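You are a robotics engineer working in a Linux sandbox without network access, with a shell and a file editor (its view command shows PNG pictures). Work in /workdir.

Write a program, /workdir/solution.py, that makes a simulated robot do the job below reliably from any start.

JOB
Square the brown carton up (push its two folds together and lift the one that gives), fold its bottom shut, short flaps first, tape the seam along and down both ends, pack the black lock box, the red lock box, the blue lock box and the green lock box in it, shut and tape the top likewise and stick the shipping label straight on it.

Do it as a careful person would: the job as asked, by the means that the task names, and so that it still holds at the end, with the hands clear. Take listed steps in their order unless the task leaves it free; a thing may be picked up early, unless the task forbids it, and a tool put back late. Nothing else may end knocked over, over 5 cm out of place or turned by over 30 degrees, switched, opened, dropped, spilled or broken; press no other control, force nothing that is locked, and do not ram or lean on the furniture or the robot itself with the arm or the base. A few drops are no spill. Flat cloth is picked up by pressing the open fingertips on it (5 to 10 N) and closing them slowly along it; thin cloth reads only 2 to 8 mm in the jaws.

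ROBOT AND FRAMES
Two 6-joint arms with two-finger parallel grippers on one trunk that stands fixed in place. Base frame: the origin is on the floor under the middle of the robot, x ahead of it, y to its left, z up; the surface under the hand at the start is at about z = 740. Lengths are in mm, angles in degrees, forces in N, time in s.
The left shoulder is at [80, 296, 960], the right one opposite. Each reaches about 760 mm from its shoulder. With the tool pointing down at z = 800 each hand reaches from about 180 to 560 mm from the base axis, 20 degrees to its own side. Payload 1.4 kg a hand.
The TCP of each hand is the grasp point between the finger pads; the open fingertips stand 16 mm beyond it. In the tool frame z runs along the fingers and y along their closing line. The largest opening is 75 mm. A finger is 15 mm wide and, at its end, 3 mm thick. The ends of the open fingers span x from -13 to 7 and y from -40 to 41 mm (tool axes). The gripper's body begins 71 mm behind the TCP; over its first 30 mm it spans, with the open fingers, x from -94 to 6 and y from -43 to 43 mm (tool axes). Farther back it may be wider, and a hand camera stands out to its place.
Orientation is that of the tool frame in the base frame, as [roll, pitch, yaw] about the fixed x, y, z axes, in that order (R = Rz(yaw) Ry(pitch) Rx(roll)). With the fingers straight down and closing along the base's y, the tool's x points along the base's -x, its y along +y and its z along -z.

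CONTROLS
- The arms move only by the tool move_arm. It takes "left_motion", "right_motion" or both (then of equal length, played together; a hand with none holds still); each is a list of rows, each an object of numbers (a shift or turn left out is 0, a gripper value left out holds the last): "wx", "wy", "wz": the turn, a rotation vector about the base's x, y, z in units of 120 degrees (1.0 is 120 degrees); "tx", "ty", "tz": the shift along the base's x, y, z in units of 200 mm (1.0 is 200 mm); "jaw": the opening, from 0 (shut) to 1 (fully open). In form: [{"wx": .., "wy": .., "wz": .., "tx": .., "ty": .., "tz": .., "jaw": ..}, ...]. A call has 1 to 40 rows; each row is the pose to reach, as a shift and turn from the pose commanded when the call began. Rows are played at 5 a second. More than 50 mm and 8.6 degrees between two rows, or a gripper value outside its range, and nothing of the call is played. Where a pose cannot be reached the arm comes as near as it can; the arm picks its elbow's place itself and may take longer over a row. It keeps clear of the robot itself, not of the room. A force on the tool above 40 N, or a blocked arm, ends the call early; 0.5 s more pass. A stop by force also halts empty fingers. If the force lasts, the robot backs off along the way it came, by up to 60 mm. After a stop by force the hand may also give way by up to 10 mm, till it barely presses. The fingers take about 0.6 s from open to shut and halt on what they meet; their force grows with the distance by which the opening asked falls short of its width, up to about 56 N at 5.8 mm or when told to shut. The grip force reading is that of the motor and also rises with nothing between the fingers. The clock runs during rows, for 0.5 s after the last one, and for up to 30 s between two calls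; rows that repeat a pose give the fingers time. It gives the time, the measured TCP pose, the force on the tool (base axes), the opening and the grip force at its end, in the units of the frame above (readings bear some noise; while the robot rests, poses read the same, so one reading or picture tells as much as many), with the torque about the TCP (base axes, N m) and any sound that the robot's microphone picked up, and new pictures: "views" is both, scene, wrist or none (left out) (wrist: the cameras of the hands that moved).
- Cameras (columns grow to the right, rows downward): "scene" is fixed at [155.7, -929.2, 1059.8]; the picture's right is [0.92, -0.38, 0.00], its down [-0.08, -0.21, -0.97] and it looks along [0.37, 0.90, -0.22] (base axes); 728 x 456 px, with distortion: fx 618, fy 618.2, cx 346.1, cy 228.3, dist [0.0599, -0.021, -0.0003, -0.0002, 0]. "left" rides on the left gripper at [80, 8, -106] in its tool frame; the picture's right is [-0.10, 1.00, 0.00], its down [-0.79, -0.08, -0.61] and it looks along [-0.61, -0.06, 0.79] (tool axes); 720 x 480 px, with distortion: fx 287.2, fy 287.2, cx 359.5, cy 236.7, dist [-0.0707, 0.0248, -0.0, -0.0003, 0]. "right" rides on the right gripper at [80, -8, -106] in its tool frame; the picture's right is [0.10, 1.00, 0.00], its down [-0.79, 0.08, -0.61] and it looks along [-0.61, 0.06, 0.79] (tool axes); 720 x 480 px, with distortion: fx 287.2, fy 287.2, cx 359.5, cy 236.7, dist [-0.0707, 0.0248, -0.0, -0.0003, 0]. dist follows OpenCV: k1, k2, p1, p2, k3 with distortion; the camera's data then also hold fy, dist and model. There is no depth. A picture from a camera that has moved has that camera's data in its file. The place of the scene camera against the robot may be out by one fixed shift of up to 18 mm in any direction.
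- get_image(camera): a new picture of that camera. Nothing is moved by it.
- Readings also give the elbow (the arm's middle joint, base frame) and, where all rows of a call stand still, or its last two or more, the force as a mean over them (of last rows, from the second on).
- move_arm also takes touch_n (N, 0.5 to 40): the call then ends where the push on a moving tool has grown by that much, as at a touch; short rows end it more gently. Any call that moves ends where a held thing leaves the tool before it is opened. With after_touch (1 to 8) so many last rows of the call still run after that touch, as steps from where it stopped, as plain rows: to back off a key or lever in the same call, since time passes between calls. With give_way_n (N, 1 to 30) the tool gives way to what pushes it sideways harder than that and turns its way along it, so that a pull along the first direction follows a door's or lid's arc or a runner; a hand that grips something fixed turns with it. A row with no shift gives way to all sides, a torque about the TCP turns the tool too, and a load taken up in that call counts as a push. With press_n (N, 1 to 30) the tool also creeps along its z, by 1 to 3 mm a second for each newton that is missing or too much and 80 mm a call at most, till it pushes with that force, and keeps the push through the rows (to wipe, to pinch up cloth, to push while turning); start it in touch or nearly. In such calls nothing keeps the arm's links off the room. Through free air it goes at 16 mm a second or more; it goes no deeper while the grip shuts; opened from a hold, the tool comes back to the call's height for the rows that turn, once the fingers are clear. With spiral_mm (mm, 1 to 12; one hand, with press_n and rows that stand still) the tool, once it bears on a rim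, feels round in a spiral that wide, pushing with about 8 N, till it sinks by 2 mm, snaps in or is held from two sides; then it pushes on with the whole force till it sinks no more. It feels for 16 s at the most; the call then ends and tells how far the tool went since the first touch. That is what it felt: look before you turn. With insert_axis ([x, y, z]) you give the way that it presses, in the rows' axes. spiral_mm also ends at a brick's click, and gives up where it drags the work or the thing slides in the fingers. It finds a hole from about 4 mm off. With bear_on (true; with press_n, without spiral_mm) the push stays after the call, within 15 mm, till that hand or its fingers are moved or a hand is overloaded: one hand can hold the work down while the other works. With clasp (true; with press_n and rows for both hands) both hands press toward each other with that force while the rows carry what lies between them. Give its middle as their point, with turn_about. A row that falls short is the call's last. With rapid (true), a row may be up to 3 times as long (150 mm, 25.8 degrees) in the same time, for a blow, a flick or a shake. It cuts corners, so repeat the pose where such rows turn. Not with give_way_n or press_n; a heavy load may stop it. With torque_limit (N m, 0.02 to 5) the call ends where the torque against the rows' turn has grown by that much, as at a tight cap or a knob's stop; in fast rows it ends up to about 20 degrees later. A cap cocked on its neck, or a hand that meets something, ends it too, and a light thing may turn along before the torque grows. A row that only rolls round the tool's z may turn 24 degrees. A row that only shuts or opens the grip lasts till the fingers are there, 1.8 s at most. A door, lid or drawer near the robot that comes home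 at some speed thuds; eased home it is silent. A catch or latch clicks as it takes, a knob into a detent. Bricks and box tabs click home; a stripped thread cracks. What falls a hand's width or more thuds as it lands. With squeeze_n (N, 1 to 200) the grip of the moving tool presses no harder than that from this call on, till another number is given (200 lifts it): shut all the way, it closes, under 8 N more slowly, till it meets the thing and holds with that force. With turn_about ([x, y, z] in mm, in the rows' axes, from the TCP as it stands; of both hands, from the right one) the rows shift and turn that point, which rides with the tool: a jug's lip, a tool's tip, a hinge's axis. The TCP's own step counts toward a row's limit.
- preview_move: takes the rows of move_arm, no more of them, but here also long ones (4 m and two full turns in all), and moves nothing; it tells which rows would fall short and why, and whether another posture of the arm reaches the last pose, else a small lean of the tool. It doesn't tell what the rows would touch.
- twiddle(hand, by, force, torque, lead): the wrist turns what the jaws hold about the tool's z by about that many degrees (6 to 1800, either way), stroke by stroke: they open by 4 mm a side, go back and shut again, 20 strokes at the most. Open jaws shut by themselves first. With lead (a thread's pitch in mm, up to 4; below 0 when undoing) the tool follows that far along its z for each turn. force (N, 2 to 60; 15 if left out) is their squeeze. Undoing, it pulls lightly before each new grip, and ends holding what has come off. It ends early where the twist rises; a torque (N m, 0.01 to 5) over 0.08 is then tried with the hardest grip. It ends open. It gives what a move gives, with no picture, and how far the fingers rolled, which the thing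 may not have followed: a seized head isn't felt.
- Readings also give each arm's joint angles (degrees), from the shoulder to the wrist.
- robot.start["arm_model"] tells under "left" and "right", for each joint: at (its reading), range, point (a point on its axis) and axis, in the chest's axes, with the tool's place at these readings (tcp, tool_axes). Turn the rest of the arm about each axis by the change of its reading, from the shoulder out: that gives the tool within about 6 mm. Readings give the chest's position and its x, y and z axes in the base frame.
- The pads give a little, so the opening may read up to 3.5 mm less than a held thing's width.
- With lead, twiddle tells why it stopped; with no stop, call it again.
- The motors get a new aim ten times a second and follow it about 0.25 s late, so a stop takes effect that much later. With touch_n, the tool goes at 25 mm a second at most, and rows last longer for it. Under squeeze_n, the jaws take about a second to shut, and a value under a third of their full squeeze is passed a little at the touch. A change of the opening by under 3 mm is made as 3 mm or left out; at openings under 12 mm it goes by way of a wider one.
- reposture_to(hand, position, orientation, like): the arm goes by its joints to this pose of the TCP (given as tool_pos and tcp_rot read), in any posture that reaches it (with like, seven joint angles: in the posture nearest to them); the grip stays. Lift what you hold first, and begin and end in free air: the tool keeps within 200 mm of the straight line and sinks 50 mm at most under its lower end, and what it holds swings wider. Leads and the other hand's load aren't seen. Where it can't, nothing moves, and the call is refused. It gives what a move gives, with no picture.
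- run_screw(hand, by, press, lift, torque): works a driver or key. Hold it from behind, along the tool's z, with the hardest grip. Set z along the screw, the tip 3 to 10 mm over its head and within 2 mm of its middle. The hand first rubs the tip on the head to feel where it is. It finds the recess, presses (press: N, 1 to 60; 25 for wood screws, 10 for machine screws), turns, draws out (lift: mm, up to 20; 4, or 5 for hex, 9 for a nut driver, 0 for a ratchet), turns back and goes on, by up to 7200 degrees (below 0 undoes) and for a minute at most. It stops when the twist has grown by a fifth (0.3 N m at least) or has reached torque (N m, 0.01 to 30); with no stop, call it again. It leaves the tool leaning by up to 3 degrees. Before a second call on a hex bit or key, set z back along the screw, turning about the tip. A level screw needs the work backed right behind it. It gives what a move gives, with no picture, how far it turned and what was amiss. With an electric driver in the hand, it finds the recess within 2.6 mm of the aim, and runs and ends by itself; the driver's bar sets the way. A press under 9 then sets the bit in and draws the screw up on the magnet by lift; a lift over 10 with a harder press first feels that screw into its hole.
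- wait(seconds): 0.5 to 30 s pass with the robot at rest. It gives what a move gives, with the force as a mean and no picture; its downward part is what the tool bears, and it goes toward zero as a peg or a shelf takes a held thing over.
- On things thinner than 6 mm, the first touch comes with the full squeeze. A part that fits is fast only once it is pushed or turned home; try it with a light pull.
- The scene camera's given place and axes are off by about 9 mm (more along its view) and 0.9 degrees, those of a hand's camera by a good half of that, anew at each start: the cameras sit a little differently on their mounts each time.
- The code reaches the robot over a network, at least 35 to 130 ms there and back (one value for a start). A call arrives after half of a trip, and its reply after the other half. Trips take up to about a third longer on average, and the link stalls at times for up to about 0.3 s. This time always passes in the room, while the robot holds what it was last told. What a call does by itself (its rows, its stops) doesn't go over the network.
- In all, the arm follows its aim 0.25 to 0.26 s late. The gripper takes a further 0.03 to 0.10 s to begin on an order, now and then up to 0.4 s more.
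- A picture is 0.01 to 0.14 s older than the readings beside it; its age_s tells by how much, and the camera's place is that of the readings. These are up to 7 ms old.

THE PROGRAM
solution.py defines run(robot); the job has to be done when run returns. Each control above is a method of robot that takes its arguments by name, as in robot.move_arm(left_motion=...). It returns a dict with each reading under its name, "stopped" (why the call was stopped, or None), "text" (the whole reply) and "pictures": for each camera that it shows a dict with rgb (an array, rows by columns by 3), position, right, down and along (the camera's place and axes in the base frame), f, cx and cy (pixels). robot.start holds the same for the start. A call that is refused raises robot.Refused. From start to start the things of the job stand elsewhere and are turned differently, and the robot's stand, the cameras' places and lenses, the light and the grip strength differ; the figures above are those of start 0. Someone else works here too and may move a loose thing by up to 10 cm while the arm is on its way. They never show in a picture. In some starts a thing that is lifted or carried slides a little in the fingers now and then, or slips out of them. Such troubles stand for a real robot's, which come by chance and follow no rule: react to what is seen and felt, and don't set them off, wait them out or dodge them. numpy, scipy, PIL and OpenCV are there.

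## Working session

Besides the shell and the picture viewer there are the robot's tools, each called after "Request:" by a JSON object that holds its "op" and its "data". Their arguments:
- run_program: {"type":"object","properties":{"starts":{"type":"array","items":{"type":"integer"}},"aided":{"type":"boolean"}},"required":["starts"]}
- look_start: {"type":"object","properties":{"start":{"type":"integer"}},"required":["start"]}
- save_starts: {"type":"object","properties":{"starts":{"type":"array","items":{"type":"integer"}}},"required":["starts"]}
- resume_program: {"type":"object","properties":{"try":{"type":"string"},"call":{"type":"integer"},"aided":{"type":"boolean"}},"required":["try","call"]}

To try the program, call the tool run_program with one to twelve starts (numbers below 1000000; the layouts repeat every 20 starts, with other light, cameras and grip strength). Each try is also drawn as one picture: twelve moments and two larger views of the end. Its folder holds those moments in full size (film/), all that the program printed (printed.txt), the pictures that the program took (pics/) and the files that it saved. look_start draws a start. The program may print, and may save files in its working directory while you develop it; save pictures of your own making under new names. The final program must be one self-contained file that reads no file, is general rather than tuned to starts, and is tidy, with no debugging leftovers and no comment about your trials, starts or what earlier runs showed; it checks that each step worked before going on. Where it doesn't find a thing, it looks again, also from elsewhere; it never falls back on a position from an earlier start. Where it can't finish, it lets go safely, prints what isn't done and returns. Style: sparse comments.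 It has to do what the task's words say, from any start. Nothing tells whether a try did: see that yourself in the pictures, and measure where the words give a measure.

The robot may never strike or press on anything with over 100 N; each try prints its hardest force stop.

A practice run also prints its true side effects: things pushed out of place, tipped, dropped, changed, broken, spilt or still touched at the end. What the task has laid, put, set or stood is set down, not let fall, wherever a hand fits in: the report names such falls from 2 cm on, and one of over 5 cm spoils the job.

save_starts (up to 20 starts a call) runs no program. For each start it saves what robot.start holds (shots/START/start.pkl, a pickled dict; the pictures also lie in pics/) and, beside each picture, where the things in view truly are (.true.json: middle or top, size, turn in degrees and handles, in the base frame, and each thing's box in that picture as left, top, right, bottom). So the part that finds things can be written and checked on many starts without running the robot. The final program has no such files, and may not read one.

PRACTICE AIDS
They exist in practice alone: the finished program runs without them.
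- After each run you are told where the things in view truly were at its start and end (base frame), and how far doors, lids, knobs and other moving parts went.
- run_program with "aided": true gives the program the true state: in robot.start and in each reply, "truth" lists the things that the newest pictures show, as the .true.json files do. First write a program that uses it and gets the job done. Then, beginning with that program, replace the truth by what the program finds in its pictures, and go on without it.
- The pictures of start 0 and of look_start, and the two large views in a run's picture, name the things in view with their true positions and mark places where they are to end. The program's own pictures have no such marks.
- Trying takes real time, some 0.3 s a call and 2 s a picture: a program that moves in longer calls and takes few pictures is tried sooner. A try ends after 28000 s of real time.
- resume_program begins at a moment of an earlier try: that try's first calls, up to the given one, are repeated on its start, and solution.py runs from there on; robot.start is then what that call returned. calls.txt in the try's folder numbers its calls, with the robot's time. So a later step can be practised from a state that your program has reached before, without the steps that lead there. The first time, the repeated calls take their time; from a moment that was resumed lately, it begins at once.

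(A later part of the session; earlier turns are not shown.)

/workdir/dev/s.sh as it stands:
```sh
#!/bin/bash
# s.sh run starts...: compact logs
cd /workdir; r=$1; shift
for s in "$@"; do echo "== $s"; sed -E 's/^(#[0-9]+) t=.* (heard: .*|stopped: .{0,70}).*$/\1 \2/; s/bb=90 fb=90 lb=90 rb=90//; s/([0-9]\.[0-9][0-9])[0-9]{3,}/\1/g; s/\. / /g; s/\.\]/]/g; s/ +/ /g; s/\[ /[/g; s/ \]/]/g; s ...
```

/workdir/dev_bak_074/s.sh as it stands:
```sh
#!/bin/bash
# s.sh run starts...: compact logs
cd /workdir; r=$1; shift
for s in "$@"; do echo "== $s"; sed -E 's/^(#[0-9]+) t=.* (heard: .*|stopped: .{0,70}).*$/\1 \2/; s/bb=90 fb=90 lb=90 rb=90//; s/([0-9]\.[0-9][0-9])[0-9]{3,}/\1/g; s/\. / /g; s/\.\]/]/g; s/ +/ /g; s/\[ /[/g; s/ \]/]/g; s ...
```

Request:
{"op": "run_program", "data": {"starts": [247,248,249,250,251,252,253,255,256,257,258,259], "aided": true}}

```text
start 247: the program ran to its end; ended at 530 s after 198 calls; force stops 0; side effects: none; picture: runs/085_start247/film.png
truly, at the start (base frame, mm): brown carton middle [523.0, -95.0, 742.0], turned -87.0 degrees; black lock box middle [445.0, 103.0, 758.0], turned -2.0 degrees; brown carton inside top [483.0, -97.0, 818.0], turned -87.0 degrees; red lock box middle [380.0, 206.0, 758.0], turned 46.0 degrees; blue lock box middle [571.0, 100.0, 758.0], turned 88.0 degrees; green lock box middle [486.0, 235.0, 758.0], turned 84.0 degrees; shipping label middle [693.0, 87.0, 815.0], turned -74.0 degrees; brown carton left bottom flap middle [441.0, -64.0, 748.0], turned to 0.0 degrees (shut 90.0, open 0.0); brown carton front bottom flap middle [439.0, -100.0, 742.0], turned to 0.0 degrees (shut 90.0, open 0.0); brown carton back bottom flap middle [448.0, -249.0, 751.0], turned to 0.0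 degrees (shut 90.0, open 0.0); brown carton left wall middle [520.0, -60.0, 748.0], turned to 2.0 degrees (shut 90.0, open 0.0); brown carton right bottom flap middle [454.0, -284.0, 744.0], turned to -0.0 degrees (shut 90.0, open 0.0); brown carton back wall middle [532.0, -244.0, 751.0], turned to 178.0 degrees (shut 90.0, open 0.0); brown carton left top flap middle [600.0, -55.0, 748.0], turned to 0.0 degrees (shut 90.0, open 0.0); brown carton right wall middle [534.0, -280.0, 744.0], turned to 2.0 degrees (shut 90.0, open 0.0); brown carton front top flap middle [606.0, -90.0, 742.0], turned to 0.0 degrees (shut 90.0, open 0.0)
truly, at the end (base frame, mm): brown carton middle [401.0, -215.0, 861.0], turned -48.0 degrees; black lock box middle [445.0, 103.0, 758.0], turned -2.0 degrees; brown carton inside top [458.0, -164.0, 901.0], turned -48.0 degrees; red lock box middle [380.0, 206.0, 758.0], turned 46.0 degrees; blue lock box middle [571.0, 100.0, 758.0], turned 88.0 degrees; green lock box middle [486.0, 235.0, 758.0], turned 84.0 degrees; shipping label middle [693.0, 87.0, 815.0], turned -74.0 degrees; brown carton front bottom flap middle [424.0, -195.0, 930.0], turned to 52.7 degrees (shut 90.0, open 0.0); brown carton front top flap middle [402.0, -215.0, 778.0], turned to 1.4 degrees (shut 90.0, open 0.0); brown carton left bottom flap middle [410.0, -110.0, 905.0], turned to 87.6 degrees (shut 90.0, open 0.0); brown carton right bottom flap middle [508.0, -220.0, 905.0], turned to 87.5 degrees (shut 90.0, open 0.0); brown carton left wall middle [385.0, -81.0, 861.0], turned to 89.4 degrees (shut 90.0, open 0.0); brown carton back bottom flap middle [494.0, -134.0, 931.0], turned to 52.2 degrees (shut 90.0, open 0.0); brown carton right wall middle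 [534.0, -248.0, 861.0], turned to 89.4 degrees (shut 90.0, open 0.0); brown carton left top flap middle [385.0, -82.0, 782.0], turned to 1.2 degrees (shut 90.0, open 0.0); brown carton right top flap middle [533.0, -248.0, 782.0], turned to 0.0 degrees (shut 90.0, open 0.0)
truly, parts that move: brown carton left bottom flap turns from 90 (shut) to 0 (open) degrees: 0 at the start, 0 to 120.2 on the way, 87.6 at the end; brown carton front bottom flap turns from 90 (shut) to 0 (open) degrees: 0 at the start, -2.5 to 90.3 on the way, 52.7 at the end; brown carton back bottom flap turns from 90 (shut) to 0 (open) degrees: 0 at the start, -14.4 to 90.3 on the way, 52.2 at the end; brown carton left wall turns from 90 (shut) to 0 (open) degrees: 2 at the start, 2 to 134.6 on the way, 89.4 at the end; brown carton right bottom flap turns from 90 (shut) to 0 (open) degrees: -0 at the start, -0 to 121 on the way, 87.5 at the end; brown carton back wall turns from 90 (shut) to 0 (open) degrees: 178 at the start, 45 to 178 on the way, 90.6 at the end; brown carton left top flap turns from 90 (shut) to 0 (open) degrees: 0 at the start, 0 to 1.2 on the way, 1.2 at the end; brown carton right wall turns from 90 (shut) to 0 (open) degrees: 2 at the start, 2 to 135 on the way, 89.4 at the end

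start 248: the program ran to its end; ended at 237 s after 102 calls; force stops 0; side effects: none; picture: runs/085_start248/film.png
truly, at the start (base frame, mm): brown carton middle [354.0, -147.0, 742.0], turned -62.0 degrees; black lock box middle [311.0, 46.0, 758.0], turned -171.0 degrees; brown carton inside top [319.0, -166.0, 818.0], turned -62.0 degrees; red lock box middle [310.0, 198.0, 758.0], turned 73.0 degrees; blue lock box middle [492.0, 44.0, 758.0], turned -3.0 degrees; green lock box middle [535.0, 201.0, 758.0], turned 133.0 degrees; shipping label middle [624.0, 54.0, 815.0], turned -89.0 degrees; brown carton left wall middle [337.0, -116.0, 748.0], turned to 2.0 degrees (shut 90.0, open 0.0); brown carton left bottom flap middle [267.0, -154.0, 748.0], turned to 0.0 degrees (shut 90.0, open 0.0); brown carton left top flap middle [407.0, -78.0, 748.0], turned to 0.0 degrees (shut 90.0, open 0.0); brown carton front bottom flap middle [280.0, -187.0, 742.0], turned to 0.0 degrees (shut 90.0, open 0.0); brown carton front top flap middle [428.0, -107.0, 742.0], turned to 0.0 degrees (shut 90.0, open 0.0); brown carton back wall middle [425.0, -279.0, 751.0], turned to 178.0 degrees (shut 90.0, open 0.0); brown carton back bottom flap middle [351.0, -319.0, 751.0], turned to 0.0 degrees (shut 90.0, open 0.0); brown carton back top flap middle [499.0, -239.0, 751.0], turned to 0.0 degrees (shut 90.0, open 0.0); brown carton right wall middle [442.0, -310.0, 744.0], turned to 2.0 degrees (shut 90.0, open 0.0)
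truly, at the end (base frame, mm): brown carton middle [440.0, -114.0, 742.0], turned -70.0 degrees; black lock box middle [311.0, 46.0, 758.0], turned -171.0 degrees; brown carton inside top [403.0, -128.0, 818.0], turned -70.0 degrees; blue lock box middle [409.0, 166.0, 758.0], turned -100.0 degrees; green lock box middle [535.0, 201.0, 758.0], turned 133.0 degrees; shipping label middle [624.0, 54.0, 815.0], turned -89.0 degrees; brown carton left bottom flap middle [353.0, -109.0, 748.0], turned to 0.0 degrees (shut 90.0, open 0.0); brown carton front bottom flap middle [362.0, -143.0, 742.0], turned to 0.0 degrees (shut 90.0, open 0.0); brown carton left wall middle [428.0, -81.0, 748.0], turned to 2.0 degrees (shut 90.0, open 0.0); brown carton back bottom flap middle [413.0, -284.0, 751.0], turned to 0.0 degrees (shut 90.0, open 0.0); brown carton left top flap middle [503.0, -54.0, 748.0], turned to 0.0 degrees (shut 90.0, open 0.0); brown carton front top flap middle [519.0, -85.0, 742.0], turned to 0.0 degrees (shut 90.0, open 0.0); brown carton right bottom flap middle [429.0, -315.0, 744.0], turned to -0.0 degrees (shut 90.0, open 0.0); brown carton back wall middle [492.0, -255.0, 751.0], turned to 178.0 degrees (shut 90.0, open 0.0); brown carton right wall middle [504.0, -288.0, 744.0], turned to 2.0 degrees (shut 90.0, open 0.0); brown carton back top flap middle [571.0, -226.0, 751.0], turned to 0.0 degrees (shut 90.0, open 0.0)
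truly, parts that move: brown carton left wall turns from 90 (shut) to 0 (open) degrees: 2 at the start, 2 to 2 on the way, 2 at the end; brown carton left bottom flap turns from 90 (shut) to 0 (open) degrees: 0 at the start, 0 to 0 on the way, 0 at the end; brown carton left top flap turns from 90 (shut) to 0 (open) degrees: 0 at the start, 0 to 0 on the way, 0 at the end; brown carton front bottom flap turns from 90 (shut) to 0 (open) degrees: 0 at the start, 0 to 0 on the way, 0 at the end; brown carton front top flap turns from 90 (shut) to 0 (open) degrees: 0 at the start, 0 to 0 on the way, 0 at the end; brown carton back wall turns from 90 (shut) to 0 (open) degrees: 178 at the start, 178 to 178 on the way, 178 at the end; brown carton back bottom flap turns from 90 (shut) to 0 (open) degrees: 0 at the start, 0 to 0 on the way, 0 at the end; brown carton back top flap turns from 90 (shut) to 0 (open) degrees: 0 at the start, 0 to 0 on the way, 0 at the end

start 249: the program ran to its end; ended at 1090 s after 493 calls; force stops 0; side effects: none; picture: runs/085_start249/film.png
truly, at the start (base frame, mm): brown carton middle [350.0, -153.0, 742.0], turned -64.0 degrees; black lock box middle [356.0, 72.0, 758.0], turned -152.0 degrees; brown carton inside top [314.0, -170.0, 818.0], turned -64.0 degrees; red lock box middle [376.0, 255.0, 758.0], turned -93.0 degrees; blue lock box middle [488.0, 93.0, 758.0], turned 171.0 degrees; green lock box middle [542.0, 217.0, 758.0], turned 120.0 degrees; shipping label middle [675.0, 123.0, 815.0], turned -112.0 degrees; brown carton left wall middle [334.0, -121.0, 748.0], turned to 2.0 degrees (shut 90.0, open 0.0); brown carton left bottom flap middle [263.0, -157.0, 748.0], turned to 0.0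 degrees (shut 90.0, open 0.0); brown carton front bottom flap middle [275.0, -190.0, 742.0], turned to 0.0 degrees (shut 90.0, open 0.0); brown carton left top flap middle [406.0, -86.0, 748.0], turned to 0.0 degrees (shut 90.0, open 0.0); brown carton front top flap middle [425.0, -116.0, 742.0], turned to 0.0 degrees (shut 90.0, open 0.0); brown carton back wall middle [416.0, -287.0, 751.0], turned to 178.0 degrees (shut 90.0, open 0.0); brown carton back bottom flap middle [341.0, -324.0, 751.0], turned to 0.0 degrees (shut 90.0, open 0.0); brown carton back top flap middle [491.0, -250.0, 751.0], turned to 0.0 degrees (shut 90.0, open 0.0); brown carton right wall middle [432.0, -319.0, 744.0], turned to 2.0 degrees (shut 90.0, open 0.0)
truly, at the end (base frame, mm): brown carton middle [476.0, -91.0, 787.0], turned -49.0 degrees; shipping label middle [401.0, -169.0, 835.0], turned -138.0 degrees; brown carton back top flap middle [389.0, -167.0, 833.0], turned to 90.2 degrees (shut 90.0, open 0.0); brown carton back wall middle [360.0, -191.0, 787.0], turned to 90.3 degrees (shut 90.0, open 0.0); brown carton right top flap middle [466.0, -197.0, 829.0], turned to 89.9 degrees (shut 90.0, open 0.0); brown carton left top flap middle [370.0, -85.0, 829.0], turned to 89.9 degrees (shut 90.0, open 0.0); brown carton back bottom flap middle [389.0, -167.0, 742.0], turned to 90.0 degrees (shut 90.0, open 0.0); brown carton front top flap middle [447.0, -116.0, 833.0], turned to 90.2 degrees (shut 90.0, open 0.0); brown carton right wall middle [491.0, -226.0, 787.0], turned to 89.7 degrees (shut 90.0, open 0.0); brown carton left wall middle [345.0, -56.0, 787.0], turned to 89.7 degrees (shut 90.0, open 0.0); blue tape gun middle [513.0, -456.0, 769.0], turned 16.0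 degrees
truly, parts that move: brown carton left wall turns from 90 (shut) to 0 (open) degrees: 2 at the start, 2 to 135 on the way, 89.7 at the end; brown carton left bottom flap turns from 90 (shut) to 0 (open) degrees: 0 at the start, 0 to 120.1 on the way, 89.7 at the end; brown carton front bottom flap turns from 90 (shut) to 0 (open) degrees: 0 at the start, -3.4 to 90.3 on the way, 90 at the end; brown carton left top flap turns from 90 (shut) to 0 (open) degrees: 0 at the start, 0 to 117.5 on the way, 89.9 at the end; brown carton front top flap turns from 90 (shut) to 0 (open) degrees: 0 at the start, -16.2 to 90.3 on the way, 90.2 at the end; brown carton back wall turns from 90 (shut) to 0 (open) degrees: 178 at the start, 45 to 178 on the way, 90.3 at the end; brown carton back bottom flap turns from 90 (shut) to 0 (open) degrees: 0 at the start, -15.6 to 90.3 on the way, 90 at the end; brown carton back top flap turns from 90 (shut) to 0 (open) degrees: 0 at the start, -0.1 to 90.3 on the way, 90.2 at the end

start 250: the program ran to its end; ended at 497 s after 195 calls; force stops 0; side effects: none; picture: runs/085_start250/film.png
truly, at the start (base frame, mm): brown carton middle [430.0, -65.0, 742.0], turned -90.0 degrees; black lock box middle [611.0, 37.0, 758.0], turned 51.0 degrees; brown carton inside top [390.0, -65.0, 818.0], turned -90.0 degrees; red lock box middle [336.0, 319.0, 758.0], turned -31.0 degrees; blue lock box middle [466.0, 320.0, 758.0], turned 167.0 degrees; green lock box middle [428.0, 144.0, 758.0], turned 33.0 degrees; shipping label middle [625.0, 180.0, 815.0], turned -90.0 degrees; brown carton right bottom flap middle [350.0, -250.0, 744.0], turned to -0.0 degrees (shut 90.0, open 0.0); brown carton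 back bottom flap middle [346.0, -215.0, 751.0], turned to 0.0 degrees (shut 90.0, open 0.0); brown carton right wall middle [430.0, -250.0, 744.0], turned to 2.0 degrees (shut 90.0, open 0.0); blue tape gun middle [514.0, -446.0, 769.0], turned 10.0 degrees; brown carton back wall middle [430.0, -215.0, 751.0], turned to 178.0 degrees (shut 90.0, open 0.0); brown carton right top flap middle [510.0, -250.0, 744.0], turned to -0.0 degrees (shut 90.0, open 0.0); brown carton back top flap middle [514.0, -215.0, 751.0], turned to 0.0 degrees (shut 90.0, open 0.0); brown carton left bottom flap middle [350.0, -30.0, 748.0], turned to 0.0 degrees (shut 90.0, open 0.0); brown carton left wall middle [430.0, -30.0, 748.0], turned to 2.0 degrees (shut 90.0, open 0.0)
truly, at the end (base frame, mm): brown carton middle [383.0, -213.0, 861.0], turned -45.0 degrees; black lock box middle [313.0, 170.0, 758.0], turned 79.0 degrees; brown carton inside top [437.0, -158.0, 901.0], turned -45.0 degrees; red lock box middle [336.0, 319.0, 758.0], turned -31.0 degrees; blue lock box middle [466.0, 320.0, 758.0], turned 167.0 degrees; green lock box middle [428.0, 144.0, 758.0], turned 33.0 degrees; shipping label middle [625.0, 180.0, 815.0], turned -90.0 degrees; brown carton front bottom flap middle [405.0, -191.0, 930.0], turned to 52.7 degrees (shut 90.0, open 0.0); brown carton left bottom flap middle [385.0, -107.0, 905.0], turned to 87.8 degrees (shut 90.0, open 0.0); brown carton front top flap middle [384.0, -212.0, 778.0], turned to 0.8 degrees (shut 90.0, open 0.0); brown carton right bottom flap middle [491.0, -210.0, 905.0], turned to 87.8 degrees (shut 90.0, open 0.0); brown carton left wall middle [359.0, -80.0, 861.0], turned to 89.1 degrees (shut 90.0, open 0.0); brown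 carton back bottom flap middle [472.0, -127.0, 930.0], turned to 52.7 degrees (shut 90.0, open 0.0); blue tape gun middle [399.0, -500.0, 769.0], turned 50.0 degrees; brown carton right wall middle [518.0, -237.0, 861.0], turned to 89.1 degrees (shut 90.0, open 0.0); brown carton left top flap middle [359.0, -80.0, 782.0], turned to 0.0 degrees (shut 90.0, open 0.0)
truly, parts that move: brown carton right bottom flap turns from 90 (shut) to 0 (open) degrees: -0 at the start, -0 to 121.9 on the way, 87.8 at the end; brown carton back bottom flap turns from 90 (shut) to 0 (open) degrees: 0 at the start, -15.5 to 90.3 on the way, 52.7 at the end; brown carton right wall turns from 90 (shut) to 0 (open) degrees: 2 at the start, 2 to 135 on the way, 89.1 at the end; brown carton back wall turns from 90 (shut) to 0 (open) degrees: 178 at the start, 45 to 178 on the way, 90.9 at the end; brown carton right top flap turns from 90 (shut) to 0 (open) degrees: -0 at the start, -0 to -0 on the way, -0 at the end; brown carton back top flap turns from 90 (shut) to 0 (open) degrees: 0 at the start, 0 to 9.9 on the way, 1.2 at the end; brown carton left bottom flap turns from 90 (shut) to 0 (open) degrees: 0 at the start, 0 to 119.2 on the way, 87.8 at the end; brown carton left wall turns from 90 (shut) to 0 (open) degrees: 2 at the start, 2 to 135 on the way, 89.1 at the end

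start 251: the program ran to its end; ended at 591 s after 227 calls; force stops 0; side effects: none; picture: runs/085_start251/film.png
truly, at the start (base frame, mm): brown carton middle [377.0, -212.0, 742.0], turned -144.0 degrees; black lock box middle [431.0, 20.0, 758.0], turned 5.0 degrees; brown carton inside top [354.0, -181.0, 818.0], turned -144.0 degrees; red lock box middle [532.0, 108.0, 758.0], turned -102.0 degrees; blue lock box middle [521.0, -86.0, 758.0], turned -52.0 degrees; green lock box middle [702.0, 43.0, 758.0], turned 33.0 degrees; shipping label middle [709.0, -85.0, 815.0], turned -144.0 degrees; brown carton front bottom flap middle [327.0, -145.0, 742.0], turned to 0.0 degrees (shut 90.0, open 0.0); brown carton left bottom flap middle [358.0, -127.0, 748.0], turned to 0.0 degrees (shut 90.0, open 0.0); brown carton back bottom flap middle [207.0, -234.0, 751.0], turned to 0.0 degrees (shut 90.0, open 0.0); brown carton left wall middle [405.0, -192.0, 748.0], turned to 2.0 degrees (shut 90.0, open 0.0); brown carton back wall middle [256.0, -301.0, 751.0], turned to 178.0 degrees (shut 90.0, open 0.0); brown carton left top flap middle [453.0, -256.0, 748.0], turned to 0.0 degrees (shut 90.0, open 0.0); brown carton front top flap middle [427.0, -280.0, 742.0], turned to 0.0 degrees (shut 90.0, open 0.0); brown carton back top flap middle [306.0, -369.0, 751.0], turned to 0.0 degrees (shut 90.0, open 0.0); carton leaflet middle [544.0, -434.0, 873.0], turned -153.0 degrees
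truly, at the end (base frame, mm): brown carton middle [371.0, -168.0, 861.0], turned -38.0 degrees; black lock box middle [579.0, 239.0, 758.0], turned 0.0 degrees; red lock box middle [637.0, -211.0, 758.0], turned -160.0 degrees; blue lock box middle [647.0, 143.0, 758.0], turned 0.0 degrees; green lock box middle [702.0, 43.0, 758.0], turned 33.0 degrees; shipping label middle [709.0, -85.0, 815.0], turned -144.0 degrees; brown carton front bottom flap middle [390.0, -144.0, 931.0], turned to 52.0 degrees (shut 90.0, open 0.0); brown carton front top flap middle [371.0, -167.0, 778.0], turned to 0.5 degrees (shut 90.0, open 0.0); brown carton left bottom flap middle [361.0, -61.0, 905.0], turned to 87.1 degrees (shut 90.0, open 0.0); brown carton right bottom flap middle [476.0, -153.0, 905.0], turned to 87.1 degrees (shut 90.0, open 0.0); brown carton left wall middle [331.0, -38.0, 861.0], turned to 89.9 degrees (shut 90.0, open 0.0); brown carton right wall middle [506.0, -177.0, 861.0], turned to 89.9 degrees (shut 90.0, open 0.0); brown carton back bottom flap middle [448.0, -71.0, 931.0], turned to 52.0 degrees (shut 90.0, open 0.0); carton leaflet middle [544.0, -434.0, 873.0], turned -153.0 degrees; brown carton left top flap middle [331.0, -38.0, 782.0], turned to -0.0 degrees (shut 90.0, open 0.0); blue tape gun middle [134.0, -621.0, 769.0], turned 23.0 degrees
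truly, parts that move: brown carton front bottom flap turns from 90 (shut) to 0 (open) degrees: 0 at the start, -0.1 to 90.3 on the way, 52 at the end; brown carton left bottom flap turns from 90 (shut) to 0 (open) degrees: 0 at the start, 0 to 124.2 on the way, 87.1 at the end; brown carton back bottom flap turns from 90 (shut) to 0 (open) degrees: 0 at the start, -11.4 to 90.3 on the way, 52 at the end; brown carton left wall turns from 90 (shut) to 0 (open) degrees: 2 at the start, 2 to 91.9 on the way, 89.9 at the end; brown carton back wall turns from 90 (shut) to 0 (open) degrees: 178 at the start, 45 to 178 on the way, 90.1 at the end; brown carton left top flap turns from 90 (shut) to 0 (open) degrees: 0 at the start, 0 to 0 on the way, -0 at the end; brown carton front top flap turns from 90 (shut) to 0 (open) degrees: 0 at the start, -1.2 to 1.8 on the way, 0.5 at the end; brown carton back top flap turns from 90 (shut) to 0 (open) degrees: 0 at the start, -0.1 to 4.2 on the way, 0.7 at the end

start 252: the program ran to its end; ended at 1069 s after 490 calls; force stops 0; side effects: none; picture: runs/085_start252/film.png
truly, at the start (base frame, mm): brown carton middle [413.0, -37.0, 742.0], turned -66.0 degrees; black lock box middle [361.0, 239.0, 758.0], turned 33.0 degrees; brown carton inside top [377.0, -53.0, 818.0], turned -66.0 degrees; red lock box middle [391.0, 420.0, 758.0], turned 7.0 degrees; blue lock box middle [494.0, 169.0, 758.0], turned 152.0 degrees; green lock box middle [568.0, 338.0, 758.0], turned -69.0 degrees; shipping label middle [673.0, 209.0, 815.0], turned -86.0 degrees; brown carton left bottom flap middle [326.0, -37.0, 748.0], turned to 0.0 degrees (shut 90.0, open 0.0); brown carton front bottom flap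 middle [336.0, -70.0, 742.0], turned to 0.0 degrees (shut 90.0, open 0.0); brown carton left wall middle [399.0, -5.0, 748.0], turned to 2.0 degrees (shut 90.0, open 0.0); brown carton left top flap middle [472.0, 27.0, 748.0], turned to 0.0 degrees (shut 90.0, open 0.0); brown carton back bottom flap middle [396.0, -208.0, 751.0], turned to 0.0 degrees (shut 90.0, open 0.0); brown carton front top flap middle [490.0, -3.0, 742.0], turned to 0.0 degrees (shut 90.0, open 0.0); brown carton back wall middle [473.0, -174.0, 751.0], turned to 178.0 degrees (shut 90.0, open 0.0); brown carton right bottom flap middle [414.0, -238.0, 744.0], turned to -0.0 degrees (shut 90.0, open 0.0); brown carton right wall middle [487.0, -206.0, 744.0], turned to 2.0 degrees (shut 90.0, open 0.0)
truly, at the end (base frame, mm): brown carton middle [482.0, -93.0, 787.0], turned -51.0 degrees; shipping label middle [406.0, -169.0, 835.0], turned -140.0 degrees; brown carton back top flap middle [394.0, -167.0, 833.0], turned to 90.2 degrees (shut 90.0, open 0.0); brown carton back wall middle [364.0, -191.0, 787.0], turned to 90.7 degrees (shut 90.0, open 0.0); brown carton right top flap middle [469.0, -199.0, 829.0], turned to 89.9 degrees (shut 90.0, open 0.0); brown carton left top flap middle [377.0, -85.0, 829.0], turned to 89.9 degrees (shut 90.0, open 0.0); brown carton back bottom flap middle [394.0, -167.0, 742.0], turned to 90.0 degrees (shut 90.0, open 0.0); brown carton right wall middle [494.0, -229.0, 787.0], turned to 89.3 degrees (shut 90.0, open 0.0); brown carton front top flap middle [452.0, -117.0, 833.0], turned to 90.2 degrees (shut 90.0, open 0.0); blue tape gun middle [485.0, -411.0, 769.0], turned -9.0 degrees; brown carton left wall middle [352.0, -55.0, 787.0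], turned to 89.3 degrees (shut 90.0, open 0.0)
truly, parts that move: brown carton left bottom flap turns from 90 (shut) to 0 (open) degrees: 0 at the start, 0 to 120.7 on the way, 89.7 at the end; brown carton front bottom flap turns from 90 (shut) to 0 (open) degrees: 0 at the start, -3.2 to 90.3 on the way, 90 at the end; brown carton left wall turns from 90 (shut) to 0 (open) degrees: 2 at the start, 2 to 90.8 on the way, 89.3 at the end; brown carton left top flap turns from 90 (shut) to 0 (open) degrees: 0 at the start, 0 to 121.1 on the way, 89.9 at the end; brown carton back bottom flap turns from 90 (shut) to 0 (open) degrees: 0 at the start, -15 to 90.3 on the way, 90 at the end; brown carton front top flap turns from 90 (shut) to 0 (open) degrees: 0 at the start, -16 to 90.3 on the way, 90.2 at the end; brown carton back wall turns from 90 (shut) to 0 (open) degrees: 178 at the start, 45.5 to 178 on the way, 90.7 at the end; brown carton right bottom flap turns from 90 (shut) to 0 (open) degrees: -0 at the start, -0 to 123.2 on the way, 89.7 at the end

start 253: the program ran to its end; ended at 1006 s after 457 calls; force stops 0; side effects: none; picture: runs/085_start253/film.png
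truly, at the start (base frame, mm): brown carton middle [470.0, -135.0, 742.0], turned -104.0 degrees; black lock box middle [527.0, 198.0, 758.0], turned -124.0 degrees; brown carton inside top [432.0, -125.0, 818.0], turned -104.0 degrees; red lock box middle [322.0, 85.0, 758.0], turned 173.0 degrees; blue lock box middle [528.0, 54.0, 758.0], turned 11.0 degrees; green lock box middle [340.0, 259.0, 758.0], turned -106.0 degrees; shipping label middle [650.0, 90.0, 815.0], turned -87.0 degrees; brown carton left bottom flap middle [401.0, -82.0, 748.0], turned to 0.0 degrees (shut 90.0, open 0.0); brown carton front bottom flap middle [389.0, -115.0, 742.0], turned to 0.0 degrees (shut 90.0, open 0.0); brown carton left wall middle [479.0, -101.0, 748.0], turned to 2.0 degrees (shut 90.0, open 0.0); brown carton back bottom flap middle [353.0, -260.0, 751.0], turned to 0.0 degrees (shut 90.0, open 0.0); brown carton right bottom flap middle [349.0, -295.0, 744.0], turned to -0.0 degrees (shut 90.0, open 0.0); brown carton back wall middle [435.0, -280.0, 751.0], turned to 178.0 degrees (shut 90.0, open 0.0); brown carton left top flap middle [556.0, -120.0, 748.0], turned to 0.0 degrees (shut 90.0, open 0.0); brown carton right wall middle [426.0, -315.0, 744.0], turned to 2.0 degrees (shut 90.0, open 0.0); brown carton front top flap middle [552.0, -155.0, 742.0], turned to 0.0 degrees (shut 90.0, open 0.0)
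truly, at the end (base frame, mm): brown carton middle [460.0, -54.0, 787.0], turned -50.0 degrees; shipping label middle [387.0, -133.0, 835.0], turned -140.0 degrees; brown carton back top flap middle [372.0, -129.0, 833.0], turned to 90.2 degrees (shut 90.0, open 0.0); brown carton back wall middle [343.0, -154.0, 787.0], turned to 90.2 degrees (shut 90.0, open 0.0); brown carton right top flap middle [449.0, -160.0, 829.0], turned to 89.9 degrees (shut 90.0, open 0.0); brown carton right wall middle [473.0, -190.0, 787.0], turned to 89.8 degrees (shut 90.0, open 0.0); brown carton left top flap middle [354.0, -48.0, 829.0], turned to 89.9 degrees (shut 90.0, open 0.0); brown carton back bottom flap middle [372.0, -129.0, 742.0], turned to 90.0 degrees (shut 90.0, open 0.0); blue tape gun middle [439.0, -498.0, 769.0], turned 13.0 degrees; brown carton front top flap middle [431.0, -79.0, 833.0], turned to 90.2 degrees (shut 90.0, open 0.0); brown carton left wall middle [329.0, -18.0, 787.0], turned to 89.8 degrees (shut 90.0, open 0.0)
truly, parts that move: brown carton left bottom flap turns from 90 (shut) to 0 (open) degrees: 0 at the start, 0 to 119.9 on the way, 89.7 at the end; brown carton front bottom flap turns from 90 (shut) to 0 (open) degrees: 0 at the start, -0.1 to 90.3 on the way, 90 at the end; brown carton left wall turns from 90 (shut) to 0 (open) degrees: 2 at the start, 2 to 134.9 on the way, 89.8 at the end; brown carton back bottom flap turns from 90 (shut) to 0 (open) degrees: 0 at the start, -13.1 to 90.3 on the way, 90 at the end; brown carton right bottom flap turns from 90 (shut) to 0 (open) degrees: -0 at the start, -0 to 122.3 on the way, 89.7 at the end; brown carton back wall turns from 90 (shut) to 0 (open) degrees: 178 at the start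, 45.1 to 178 on the way, 90.2 at the end; brown carton left top flap turns from 90 (shut) to 0 (open) degrees: 0 at the start, 0 to 119.9 on the way, 89.9 at the end; brown carton right wall turns from 90 (shut) to 0 (open) degrees: 2 at the start, 2 to 134.9 on the way, 89.8 at the end

start 255: the program ran to its end; ended at 1087 s after 484 calls; force stops 0; side effects: none; picture: runs/085_start255/film.png
truly, at the start (base frame, mm): brown carton middle [423.0, -126.0, 742.0], turned -96.0 degrees; black lock box middle [404.0, 83.0, 758.0], turned 138.0 degrees; brown carton inside top [384.0, -122.0, 818.0], turned -96.0 degrees; red lock box middle [397.0, 272.0, 758.0], turned -144.0 degrees; blue lock box middle [534.0, 112.0, 758.0], turned 136.0 degrees; green lock box middle [583.0, 235.0, 758.0], turned -87.0 degrees; shipping label middle [669.0, 205.0, 815.0], turned -83.0 degrees; brown carton left bottom flap middle [347.0, -82.0, 748.0], turned to 0.0 degrees (shut 90.0, open 0.0); brown carton front bottom flap middle [340.0, -117.0, 742.0], turned to 0.0 degrees (shut 90.0, open 0.0); brown carton left wall middle [427.0, -91.0, 748.0], turned to 2.0 degrees (shut 90.0, open 0.0); brown carton back bottom flap middle [324.0, -266.0, 751.0], turned to 0.0 degrees (shut 90.0, open 0.0); brown carton back wall middle [407.0, -275.0, 751.0], turned to 178.0 degrees (shut 90.0, open 0.0); brown carton left top flap middle [506.0, -100.0, 748.0], turned to 0.0 degrees (shut 90.0, open 0.0); brown carton right bottom flap middle [324.0, -301.0, 744.0], turned to -0.0 degrees (shut 90.0, open 0.0); brown carton front top flap middle [506.0, -135.0, 742.0], turned to 0.0 degrees (shut 90.0, open 0.0); brown carton right wall middle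 [403.0, -310.0, 744.0], turned to 2.0 degrees (shut 90.0, open 0.0)
truly, at the end (base frame, mm): shipping label middle [410.0, -170.0, 835.0], turned -142.0 degrees; brown carton back top flap middle [400.0, -169.0, 833.0], turned to 90.2 degrees (shut 90.0, open 0.0); brown carton back wall middle [370.0, -192.0, 787.0], turned to 90.3 degrees (shut 90.0, open 0.0); brown carton right top flap middle [475.0, -203.0, 829.0], turned to 89.9 degrees (shut 90.0, open 0.0); brown carton left top flap middle [386.0, -86.0, 829.0], turned to 89.9 degrees (shut 90.0, open 0.0); brown carton back bottom flap middle [400.0, -169.0, 742.0], turned to 90.0 degrees (shut 90.0, open 0.0); brown carton front top flap middle [461.0, -121.0, 833.0], turned to 90.2 degrees (shut 90.0, open 0.0); brown carton right wall middle [499.0, -233.0, 787.0], turned to 89.7 degrees (shut 90.0, open 0.0); brown carton left wall middle [362.0, -56.0, 787.0], turned to 89.7 degrees (shut 90.0, open 0.0); blue tape gun middle [518.0, -542.0, 769.0], turned 15.0 degrees
truly, parts that move: brown carton left bottom flap turns from 90 (shut) to 0 (open) degrees: 0 at the start, 0 to 119.2 on the way, 89.7 at the end; brown carton front bottom flap turns from 90 (shut) to 0 (open) degrees: 0 at the start, -2.6 to 90.3 on the way, 90 at the end; brown carton left wall turns from 90 (shut) to 0 (open) degrees: 2 at the start, 2 to 91.7 on the way, 89.7 at the end; brown carton back bottom flap turns from 90 (shut) to 0 (open) degrees: 0 at the start, -13 to 90.3 on the way, 90 at the end; brown carton back wall turns from 90 (shut) to 0 (open) degrees: 178 at the start, 45.1 to 178 on the way, 90.3 at the end; brown carton left top flap turns from 90 (shut) to 0 (open) degrees: 0 at the start, 0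 to 118.7 on the way, 89.9 at the end; brown carton right bottom flap turns from 90 (shut) to 0 (open) degrees: -0 at the start, -0 to 120.8 on the way, 89.7 at the end; brown carton front top flap turns from 90 (shut) to 0 (open) degrees: 0 at the start, -14.7 to 90.3 on the way, 90.2 at the end

start 256: the program ran to its end; ended at 648 s after 263 calls; force stops 0; side effects: none; picture: runs/085_start256/film.png
truly, at the start (base frame, mm): brown carton middle [283.0, -119.0, 742.0], turned -82.0 degrees; black lock box middle [450.0, 105.0, 758.0], turned -17.0 degrees; brown carton inside top [244.0, -125.0, 818.0], turned -82.0 degrees; red lock box middle [338.0, 258.0, 758.0], turned 2.0 degrees; blue lock box middle [576.0, -11.0, 758.0], turned -156.0 degrees; green lock box middle [289.0, 87.0, 758.0], turned -9.0 degrees; shipping label middle [461.0, 264.0, 815.0], turned -117.0 degrees; brown carton left top flap middle [358.0, -74.0, 748.0], turned to 0.0 degrees (shut 90.0, open 0.0); brown carton left wall middle [279.0, -85.0, 748.0], turned to 2.0 degrees (shut 90.0, open 0.0); brown carton front top flap middle [366.0, -108.0, 742.0], turned to 0.0 degrees (shut 90.0, open 0.0); brown carton left bottom flap middle [199.0, -95.0, 748.0], turned to 0.0 degrees (shut 90.0, open 0.0); label feeder middle [484.0, 253.0, 777.0], turned -117.0 degrees; brown carton front bottom flap middle [200.0, -131.0, 742.0], turned to 0.0 degrees (shut 90.0, open 0.0); brown carton back top flap middle [386.0, -257.0, 751.0], turned to 0.0 degrees (shut 90.0, open 0.0); brown carton back wall middle [303.0, -268.0, 751.0], turned to 178.0 degrees (shut 90.0, open 0.0); brown carton back bottom flap middle [220.0, -279.0, 751.0], turned to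 0.0 degrees (shut 90.0, open 0.0)
truly, at the end (base frame, mm): brown carton middle [480.0, -89.0, 787.0], turned -49.0 degrees; black lock box middle [352.0, -131.0, 765.0], turned 131.0 degrees; red lock box middle [334.0, 188.0, 758.0], turned 0.0 degrees; blue lock box middle [611.0, 173.0, 758.0], turned -118.0 degrees; green lock box middle [289.0, 87.0, 758.0], turned -9.0 degrees; shipping label middle [461.0, 264.0, 815.0], turned -117.0 degrees; brown carton back top flap middle [365.0, -190.0, 871.0], turned to 1.2 degrees (shut 90.0, open 0.0); brown carton back wall middle [365.0, -191.0, 787.0], turned to 90.5 degrees (shut 90.0, open 0.0); blue tape gun middle [391.0, -463.0, 769.0], turned 62.0 degrees; brown carton right top flap middle [496.0, -224.0, 867.0], turned to -0.0 degrees (shut 90.0, open 0.0); brown carton left top flap middle [349.0, -56.0, 867.0], turned to -0.0 degrees (shut 90.0, open 0.0); brown carton back bottom flap middle [393.0, -166.0, 742.0], turned to 90.2 degrees (shut 90.0, open 0.0); label feeder middle [484.0, 253.0, 777.0], turned -117.0 degrees; brown carton right wall middle [495.0, -224.0, 787.0], turned to 89.5 degrees (shut 90.0, open 0.0); brown carton left wall middle [349.0, -56.0, 787.0], turned to 89.5 degrees (shut 90.0, open 0.0); brown carton front top flap middle [480.0, -89.0, 871.0], turned to -1.1 degrees (shut 90.0, open 0.0)
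truly, parts that move: brown carton left top flap turns from 90 (shut) to 0 (open) degrees: 0 at the start, 0 to 0 on the way, -0 at the end; brown carton left wall turns from 90 (shut) to 0 (open) degrees: 2 at the start, 2 to 134.4 on the way, 89.5 at the end; brown carton front top flap turns from 90 (shut) to 0 (open) degrees: 0 at the start, -16.1 to 1.8 on the way, -1.1 at the end; brown carton left bottom flap turns from 90 (shut) to 0 (open) degrees: 0 at the start, 0 to 118.9 on the way, 89.9 at the end; brown carton front bottom flap turns from 90 (shut) to 0 (open) degrees: 0 at the start, -0.1 to 90.3 on the way, 90.2 at the end; brown carton back top flap turns from 90 (shut) to 0 (open) degrees: 0 at the start, -0.1 to 1.9 on the way, 1.2 at the end; brown carton back wall turns from 90 (shut) to 0 (open) degrees: 178 at the start, 45.6 to 178 on the way, 90.5 at the end; brown carton back bottom flap turns from 90 (shut) to 0 (open) degrees: 0 at the start, -14.3 to 90.3 on the way, 90.2 at the end

start 257: the program ran to its end; ended at 1077 s after 499 calls; force stops 0; side effects: none; picture: runs/085_start257/film.png
truly, at the start (base frame, mm): brown carton middle [409.0, -91.0, 742.0], turned -93.0 degrees; black lock box middle [443.0, 103.0, 758.0], turned 25.0 degrees; brown carton inside top [370.0, -89.0, 818.0], turned -93.0 degrees; red lock box middle [301.0, 187.0, 758.0], turned 164.0 degrees; blue lock box middle [656.0, -24.0, 758.0], turned -93.0 degrees; green lock box middle [470.0, 205.0, 758.0], turned -12.0 degrees; shipping label middle [640.0, 121.0, 815.0], turned -82.0 degrees; brown carton front bottom flap middle [325.0, -87.0, 742.0], turned to 0.0 degrees (shut 90.0, open 0.0); brown carton left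 bottom flap middle [331.0, -52.0, 748.0], turned to 0.0 degrees (shut 90.0, open 0.0); brown carton left wall middle [411.0, -56.0, 748.0], turned to 2.0 degrees (shut 90.0, open 0.0); brown carton back bottom flap middle [317.0, -236.0, 751.0], turned to 0.0 degrees (shut 90.0, open 0.0); brown carton back wall middle [401.0, -241.0, 751.0], turned to 178.0 degrees (shut 90.0, open 0.0); brown carton right bottom flap middle [319.0, -272.0, 744.0], turned to -0.0 degrees (shut 90.0, open 0.0); brown carton left top flap middle [491.0, -61.0, 748.0], turned to 0.0 degrees (shut 90.0, open 0.0); brown carton front top flap middle [493.0, -96.0, 742.0], turned to 0.0 degrees (shut 90.0, open 0.0); brown carton right wall middle [399.0, -276.0, 744.0], turned to 2.0 degrees (shut 90.0, open 0.0)
truly, at the end (base frame, mm): brown carton middle [478.0, -97.0, 787.0], turned -50.0 degrees; shipping label middle [402.0, -174.0, 835.0], turned -140.0 degrees; brown carton back top flap middle [390.0, -172.0, 833.0], turned to 90.2 degrees (shut 90.0, open 0.0); brown carton back wall middle [360.0, -196.0, 787.0], turned to 90.4 degrees (shut 90.0, open 0.0); brown carton right top flap middle [466.0, -203.0, 829.0], turned to 89.9 degrees (shut 90.0, open 0.0); brown carton left top flap middle [372.0, -90.0, 829.0], turned to 89.9 degrees (shut 90.0, open 0.0); brown carton back bottom flap middle [390.0, -172.0, 742.0], turned to 90.0 degrees (shut 90.0, open 0.0); brown carton front top flap middle [448.0, -122.0, 833.0], turned to 90.2 degrees (shut 90.0, open 0.0); brown carton right wall middle [490.0, -233.0, 787.0], turned to 89.6 degrees (shut 90.0, open 0.0); brown carton left wall middle [347.0, -61.0, 787.0], turned to 89.6 degrees (shut 90.0, open 0.0); blue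 tape gun middle [478.0, -466.0, 769.0], turned 10.0 degrees
truly, parts that move: brown carton front bottom flap turns from 90 (shut) to 0 (open) degrees: 0 at the start, -3.6 to 90.3 on the way, 90 at the end; brown carton left bottom flap turns from 90 (shut) to 0 (open) degrees: 0 at the start, 0 to 119.1 on the way, 89.7 at the end; brown carton left wall turns from 90 (shut) to 0 (open) degrees: 2 at the start, 2 to 133.6 on the way, 89.6 at the end; brown carton back bottom flap turns from 90 (shut) to 0 (open) degrees: 0 at the start, -14.3 to 90.3 on the way, 90 at the end; brown carton back wall turns from 90 (shut) to 0 (open) degrees: 178 at the start, 46.4 to 178 on the way, 90.4 at the end; brown carton right bottom flap turns from 90 (shut) to 0 (open) degrees: -0 at the start, -0 to 122.8 on the way, 89.7 at the end; brown carton left top flap turns from 90 (shut) to 0 (open) degrees: 0 at the start, 0 to 118.5 on the way, 89.9 at the end; brown carton front top flap turns from 90 (shut) to 0 (open) degrees: 0 at the start, -15.1 to 90.3 on the way, 90.2 at the end

start 258: the program ran to its end; ended at 740 s after 317 calls; force stops 0; side effects: none; picture: runs/085_start258/film.png
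truly, at the start (base frame, mm): brown carton middle [480.0, -115.0, 742.0], turned -90.0 degrees; black lock box middle [571.0, 267.0, 758.0], turned -100.0 degrees; brown carton inside top [440.0, -115.0, 818.0], turned -90.0 degrees; red lock box middle [352.0, 182.0, 758.0], turned 88.0 degrees; blue lock box middle [446.0, 82.0, 758.0], turned -179.0 degrees; green lock box middle [540.0, 168.0, 758.0], turned -9.0 degrees; shipping label middle [675.0, 130.0, 815.0], turned -90.0 degrees; brown carton left bottom flap middle [400.0, -80.0, 748.0], turned to 0.0 degrees (shut 90.0, open 0.0); brown carton front bottom flap middle [396.0, -115.0, 742.0], turned to 0.0 degrees (shut 90.0, open 0.0); brown carton back bottom flap middle [396.0, -265.0, 751.0], turned to 0.0 degrees (shut 90.0, open 0.0); brown carton left wall middle [480.0, -80.0, 748.0], turned to 2.0 degrees (shut 90.0, open 0.0); brown carton right bottom flap middle [400.0, -300.0, 744.0], turned to -0.0 degrees (shut 90.0, open 0.0); brown carton back wall middle [480.0, -265.0, 751.0], turned to 178.0 degrees (shut 90.0, open 0.0); brown carton left top flap middle [560.0, -80.0, 748.0], turned to 0.0 degrees (shut 90.0, open 0.0); brown carton right wall middle [480.0, -300.0, 744.0], turned to 2.0 degrees (shut 90.0, open 0.0); brown carton front top flap middle [564.0, -115.0, 742.0], turned to 0.0 degrees (shut 90.0, open 0.0)
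truly, at the end (base frame, mm): brown carton middle [417.0, -215.0, 861.0], turned -35.0 degrees; black lock box middle [571.0, 267.0, 758.0], turned -100.0 degrees; brown carton inside top [461.0, -152.0, 901.0], turned -35.0 degrees; red lock box middle [352.0, 182.0, 758.0], turned 88.0 degrees; blue lock box middle [436.0, 293.0, 758.0], turned 140.0 degrees; green lock box middle [540.0, 168.0, 758.0], turned -9.0 degrees; shipping label middle [675.0, 130.0, 815.0], turned -90.0 degrees; brown carton front bottom flap middle [439.0, -183.0, 907.0], turned to 90.2 degrees (shut 90.0, open 0.0); brown carton left bottom flap middle [401.0, -110.0, 903.0], turned to 89.9 degrees (shut 90.0, open 0.0); brown carton front top flap middle [417.0, -214.0, 778.0], turned to 0.9 degrees (shut 90.0, open 0.0); brown carton left wall middle [370.0, -88.0, 861.0], turned to 89.5 degrees (shut 90.0, open 0.0); brown carton right bottom flap middle [522.0, -194.0, 903.0], turned to 89.9 degrees (shut 90.0, open 0.0); brown carton back bottom flap middle [484.0, -121.0, 907.0], turned to 90.2 degrees (shut 90.0, open 0.0); brown carton left top flap middle [370.0, -88.0, 782.0], turned to -0.0 degrees (shut 90.0, open 0.0); brown carton right wall middle [553.0, -216.0, 861.0], turned to 89.5 degrees (shut 90.0, open 0.0); brown carton back wall middle [506.0, -89.0, 861.0], turned to 90.5 degrees (shut 90.0, open 0.0)
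truly, parts that move: brown carton left bottom flap turns from 90 (shut) to 0 (open) degrees: 0 at the start, 0 to 117.5 on the way, 89.9 at the end; brown carton front bottom flap turns from 90 (shut) to 0 (open) degrees: 0 at the start, -1.9 to 90.3 on the way, 90.2 at the end; brown carton back bottom flap turns from 90 (shut) to 0 (open) degrees: 0 at the start, -14.1 to 90.3 on the way, 90.2 at the end; brown carton left wall turns from 90 (shut) to 0 (open) degrees: 2 at the start, 2 to 135 on the way, 89.5 at the end; brown carton right bottom flap turns from 90 (shut) to 0 (open) degrees: -0 at the start, -0 to 119.1 on the way, 89.9 at the end; brown carton back wall turns from 90 (shut) to 0 (open) degrees: 178 at the start, 45 to 178 on the way, 90.5 at the end; brown carton left top flap turns from 90 (shut) to 0 (open) degrees: 0 at the start, 0 to 0 on the way, -0 at the end; brown carton right wall turns from 90 (shut) to 0 (open) degrees: 2 at the start, 2 to 135 on the way, 89.5 at the end

start 259: the program ran to its end; ended at 1133 s after 502 calls; force stops 0; side effects: none; picture: runs/085_start259/film.png
truly, at the start (base frame, mm): brown carton middle [327.0, -166.0, 742.0], turned -119.0 degrees; black lock box middle [467.0, -10.0, 758.0], turned -30.0 degrees; brown carton inside top [292.0, -146.0, 818.0], turned -119.0 degrees; red lock box middle [578.0, 158.0, 758.0], turned -157.0 degrees; blue lock box middle [649.0, 34.0, 758.0], turned -91.0 degrees; green lock box middle [581.0, -233.0, 758.0], turned 19.0 degrees; shipping label middle [676.0, -105.0, 815.0], turned -145.0 degrees; brown carton left wall middle [344.0, -135.0, 748.0], turned to 2.0 degrees (shut 90.0, open 0.0); brown carton front top flap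 middle [400.0, -207.0, 742.0], turned to 0.0 degrees (shut 90.0, open 0.0); brown carton back wall middle [254.0, -297.0, 751.0], turned to 178.0 degrees (shut 90.0, open 0.0); brown carton left top flap middle [414.0, -174.0, 748.0], turned to 0.0 degrees (shut 90.0, open 0.0); brown carton back top flap middle [327.0, -337.0, 751.0], turned to 0.0 degrees (shut 90.0, open 0.0); brown carton front bottom flap middle [254.0, -125.0, 742.0], turned to 0.0 degrees (shut 90.0, open 0.0); brown carton left bottom flap middle [274.0, -96.0, 748.0], turned to 0.0 degrees (shut 90.0, open 0.0); brown carton back bottom flap middle [181.0, -256.0, 751.0], turned to 0.0 degrees (shut 90.0, open 0.0); carton leaflet middle [537.0, -563.0, 873.0], turned -145.0 degrees
truly, at the end (base frame, mm): brown carton middle [460.0, -123.0, 787.0], turned -51.0 degrees; shipping label middle [384.0, -196.0, 835.0], turned -140.0 degrees; brown carton back top flap middle [370.0, -196.0, 833.0], turned to 90.2 degrees (shut 90.0, open 0.0); brown carton back wall middle [340.0, -220.0, 787.0], turned to 90.3 degrees (shut 90.0, open 0.0); brown carton right top flap middle [446.0, -229.0, 829.0], turned to 89.9 degrees (shut 90.0, open 0.0); brown carton left top flap middle [354.0, -114.0, 829.0], turned to 89.9 degrees (shut 90.0, open 0.0); brown carton front top flap middle [430.0, -147.0, 833.0], turned to 90.2 degrees (shut 90.0, open 0.0); brown carton back bottom flap middle [370.0, -196.0, 742.0], turned to 90.0 degrees (shut 90.0, open 0.0); brown carton right wall middle [470.0, -259.0, 787.0], turned to 89.7 degrees (shut 90.0, open 0.0); blue tape gun middle [116.0, -532.0, 769.0], turned -35.0 degrees; brown carton left wall middle [330.0, -85.0, 787.0], turned to 89.7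 degrees (shut 90.0, open 0.0); carton leaflet middle [537.0, -563.0, 873.0], turned -145.0 degrees
truly, parts that move: brown carton left wall turns from 90 (shut) to 0 (open) degrees: 2 at the start, 2 to 135 on the way, 89.7 at the end; brown carton front top flap turns from 90 (shut) to 0 (open) degrees: 0 at the start, -13.4 to 90.3 on the way, 90.2 at the end; brown carton back wall turns from 90 (shut) to 0 (open) degrees: 178 at the start, 45 to 178 on the way, 90.3 at the end; brown carton left top flap turns from 90 (shut) to 0 (open) degrees: 0 at the start, 0 to 117.1 on the way, 89.9 at the end; brown carton back top flap turns from 90 (shut) to 0 (open) degrees: 0 at the start, -1.5 to 90.3 on the way, 90.2 at the end; brown carton front bottom flap turns from 90 (shut) to 0 (open) degrees: 0 at the start, -2.6 to 90.3 on the way, 90 at the end; brown carton left bottom flap turns from 90 (shut) to 0 (open) degrees: 0 at the start, 0 to 121.9 on the way, 89.7 at the end; brown carton back bottom flap turns from 90 (shut) to 0 (open) degrees: 0 at the start, -12.7 to 90.3 on the way, 90 at the end
```

```bash
cd /workdir; G="Trouble|TROUBLE|RECOV|stopped|Error|FAILED|TIGHT|line [0-9]" W=170 T=14 dev/s.sh 085 247 248 250 251 256 258; for s in 249 252 253 255 257 259; do echo "$s $(grep -cE 'Trouble' runs/085_start$s/out.txt) $(grep -E 'Trouble|stopped' runs/085_start$s/out.txt | cut -c1-90 | head -3 | tr '\n' '|')"; done
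```

```text
== 247
#126 heard: rip stops so far: 1 stopped in row 6 (left hand): the arm was blocked (hand on something outside); the commanded pose is now the measured one
Trouble with folding and taping the bottom: stopped in row 6 (left hand): the arm was blocked (hand on something outside); the commanded pose is now the measured one
TROUBLE at 126
Trouble with folding and taping the bottom: the first long flap is not in the fingers
TROUBLE at 144
Trouble with folding and taping the bottom: the first long flap is not in the fingers
TROUBLE at 163
Trouble with folding and taping the bottom: the first long flap is not in the fingers
TROUBLE at 175
#188 stopped: stopped in row 1 (right hand): the held thing left the tool; the comma
Trouble with folding and taping the bottom: stopped in row 1 (right hand): the held thing left the tool; the commanded pose is now the measured one
TROUBLE at 188
== 248
RECOVERY failed 56
RECOVERY failed 62
Trouble with squaring the carton up: an arm fell short of its aim
TROUBLE at 63
RECOVERY failed 69
RECOVERY failed 75
Trouble with squaring the carton up: an arm fell short of its aim
TROUBLE at 76
RECOVERY failed 82
RECOVERY failed 88
Trouble with squaring the carton up: an arm fell short of its aim
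TROUBLE at 89
RECOVERY failed 95
RECOVERY failed 101
== 250
#127 stopped: stopped in row 5 (right hand): the held thing left the tool; the comma
Trouble with folding and taping the bottom: stopped in row 5 (right hand): the held thing left the tool; the commanded pose is now the measured one
TROUBLE at 127
Trouble with folding and taping the bottom: the first long flap is not in the fingers
TROUBLE at 142
Trouble with folding and taping the bottom: the first long flap is not in the fingers
TROUBLE at 154
Trouble with folding and taping the bottom: the first long flap is not in the fingers
TROUBLE at 166
Trouble with folding and taping the bottom: the first long flap is not in the fingers
TROUBLE at 188
== 251
#150 stopped: stopped in row 6 (left hand): the arm was blocked (hand on something o
Trouble with folding and taping the bottom: stopped in row 6 (left hand): the arm was blocked (hand on something outside); the commanded pose is now the measured one
TROUBLE at 150
Trouble with folding and taping the bottom: the first long flap is not in the fingers
TROUBLE at 168
Trouble with folding and taping the bottom: the first long flap is not in the fingers
TROUBLE at 187
Trouble with folding and taping the bottom: the first long flap is not in the fingers
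TROUBLE at 201
Trouble with folding and taping the bottom: an arm fell short of its aim
TROUBLE at 220
== 256
Trouble with packing the boxes: no free way for the right hand to [315 188 834]
TROUBLE at 224
 TIGHT right 232 26 -12.0
Trouble with packing the boxes: no free way for the right hand to [311 188 835]
TROUBLE at 232
 TIGHT right 240 26 -10.0
Trouble with packing the boxes: no free way for the right hand to [315 188 834]
TROUBLE at 240
 TIGHT right 248 26 -10.0
Trouble with packing the boxes: no free way for the right hand to [315 188 834]
TROUBLE at 248
 TIGHT right 256 26 -12.0
Trouble with packing the boxes: no free way for the right hand to [311 188 835]
TROUBLE at 256
== 258
Trouble with folding and taping the bottom: the tape gun has slid in the fingers
TROUBLE at 117
Trouble with folding and taping the bottom: the tape gun has slid in the fingers
TROUBLE at 169
Trouble with turning it over: no hold to turn the carton by
TROUBLE at 272
Trouble with turning it over: no hold to turn the carton by
TROUBLE at 279
Trouble with turning it over: no hold to turn the carton by
TROUBLE at 286
Trouble with turning it over: no hold to turn the carton by
TROUBLE at 293
Trouble with turning it over: no hold to turn the carton by
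TROUBLE at 310
249 0 
252 0 
253 0 
255 0 
257 0 
259 0 
```

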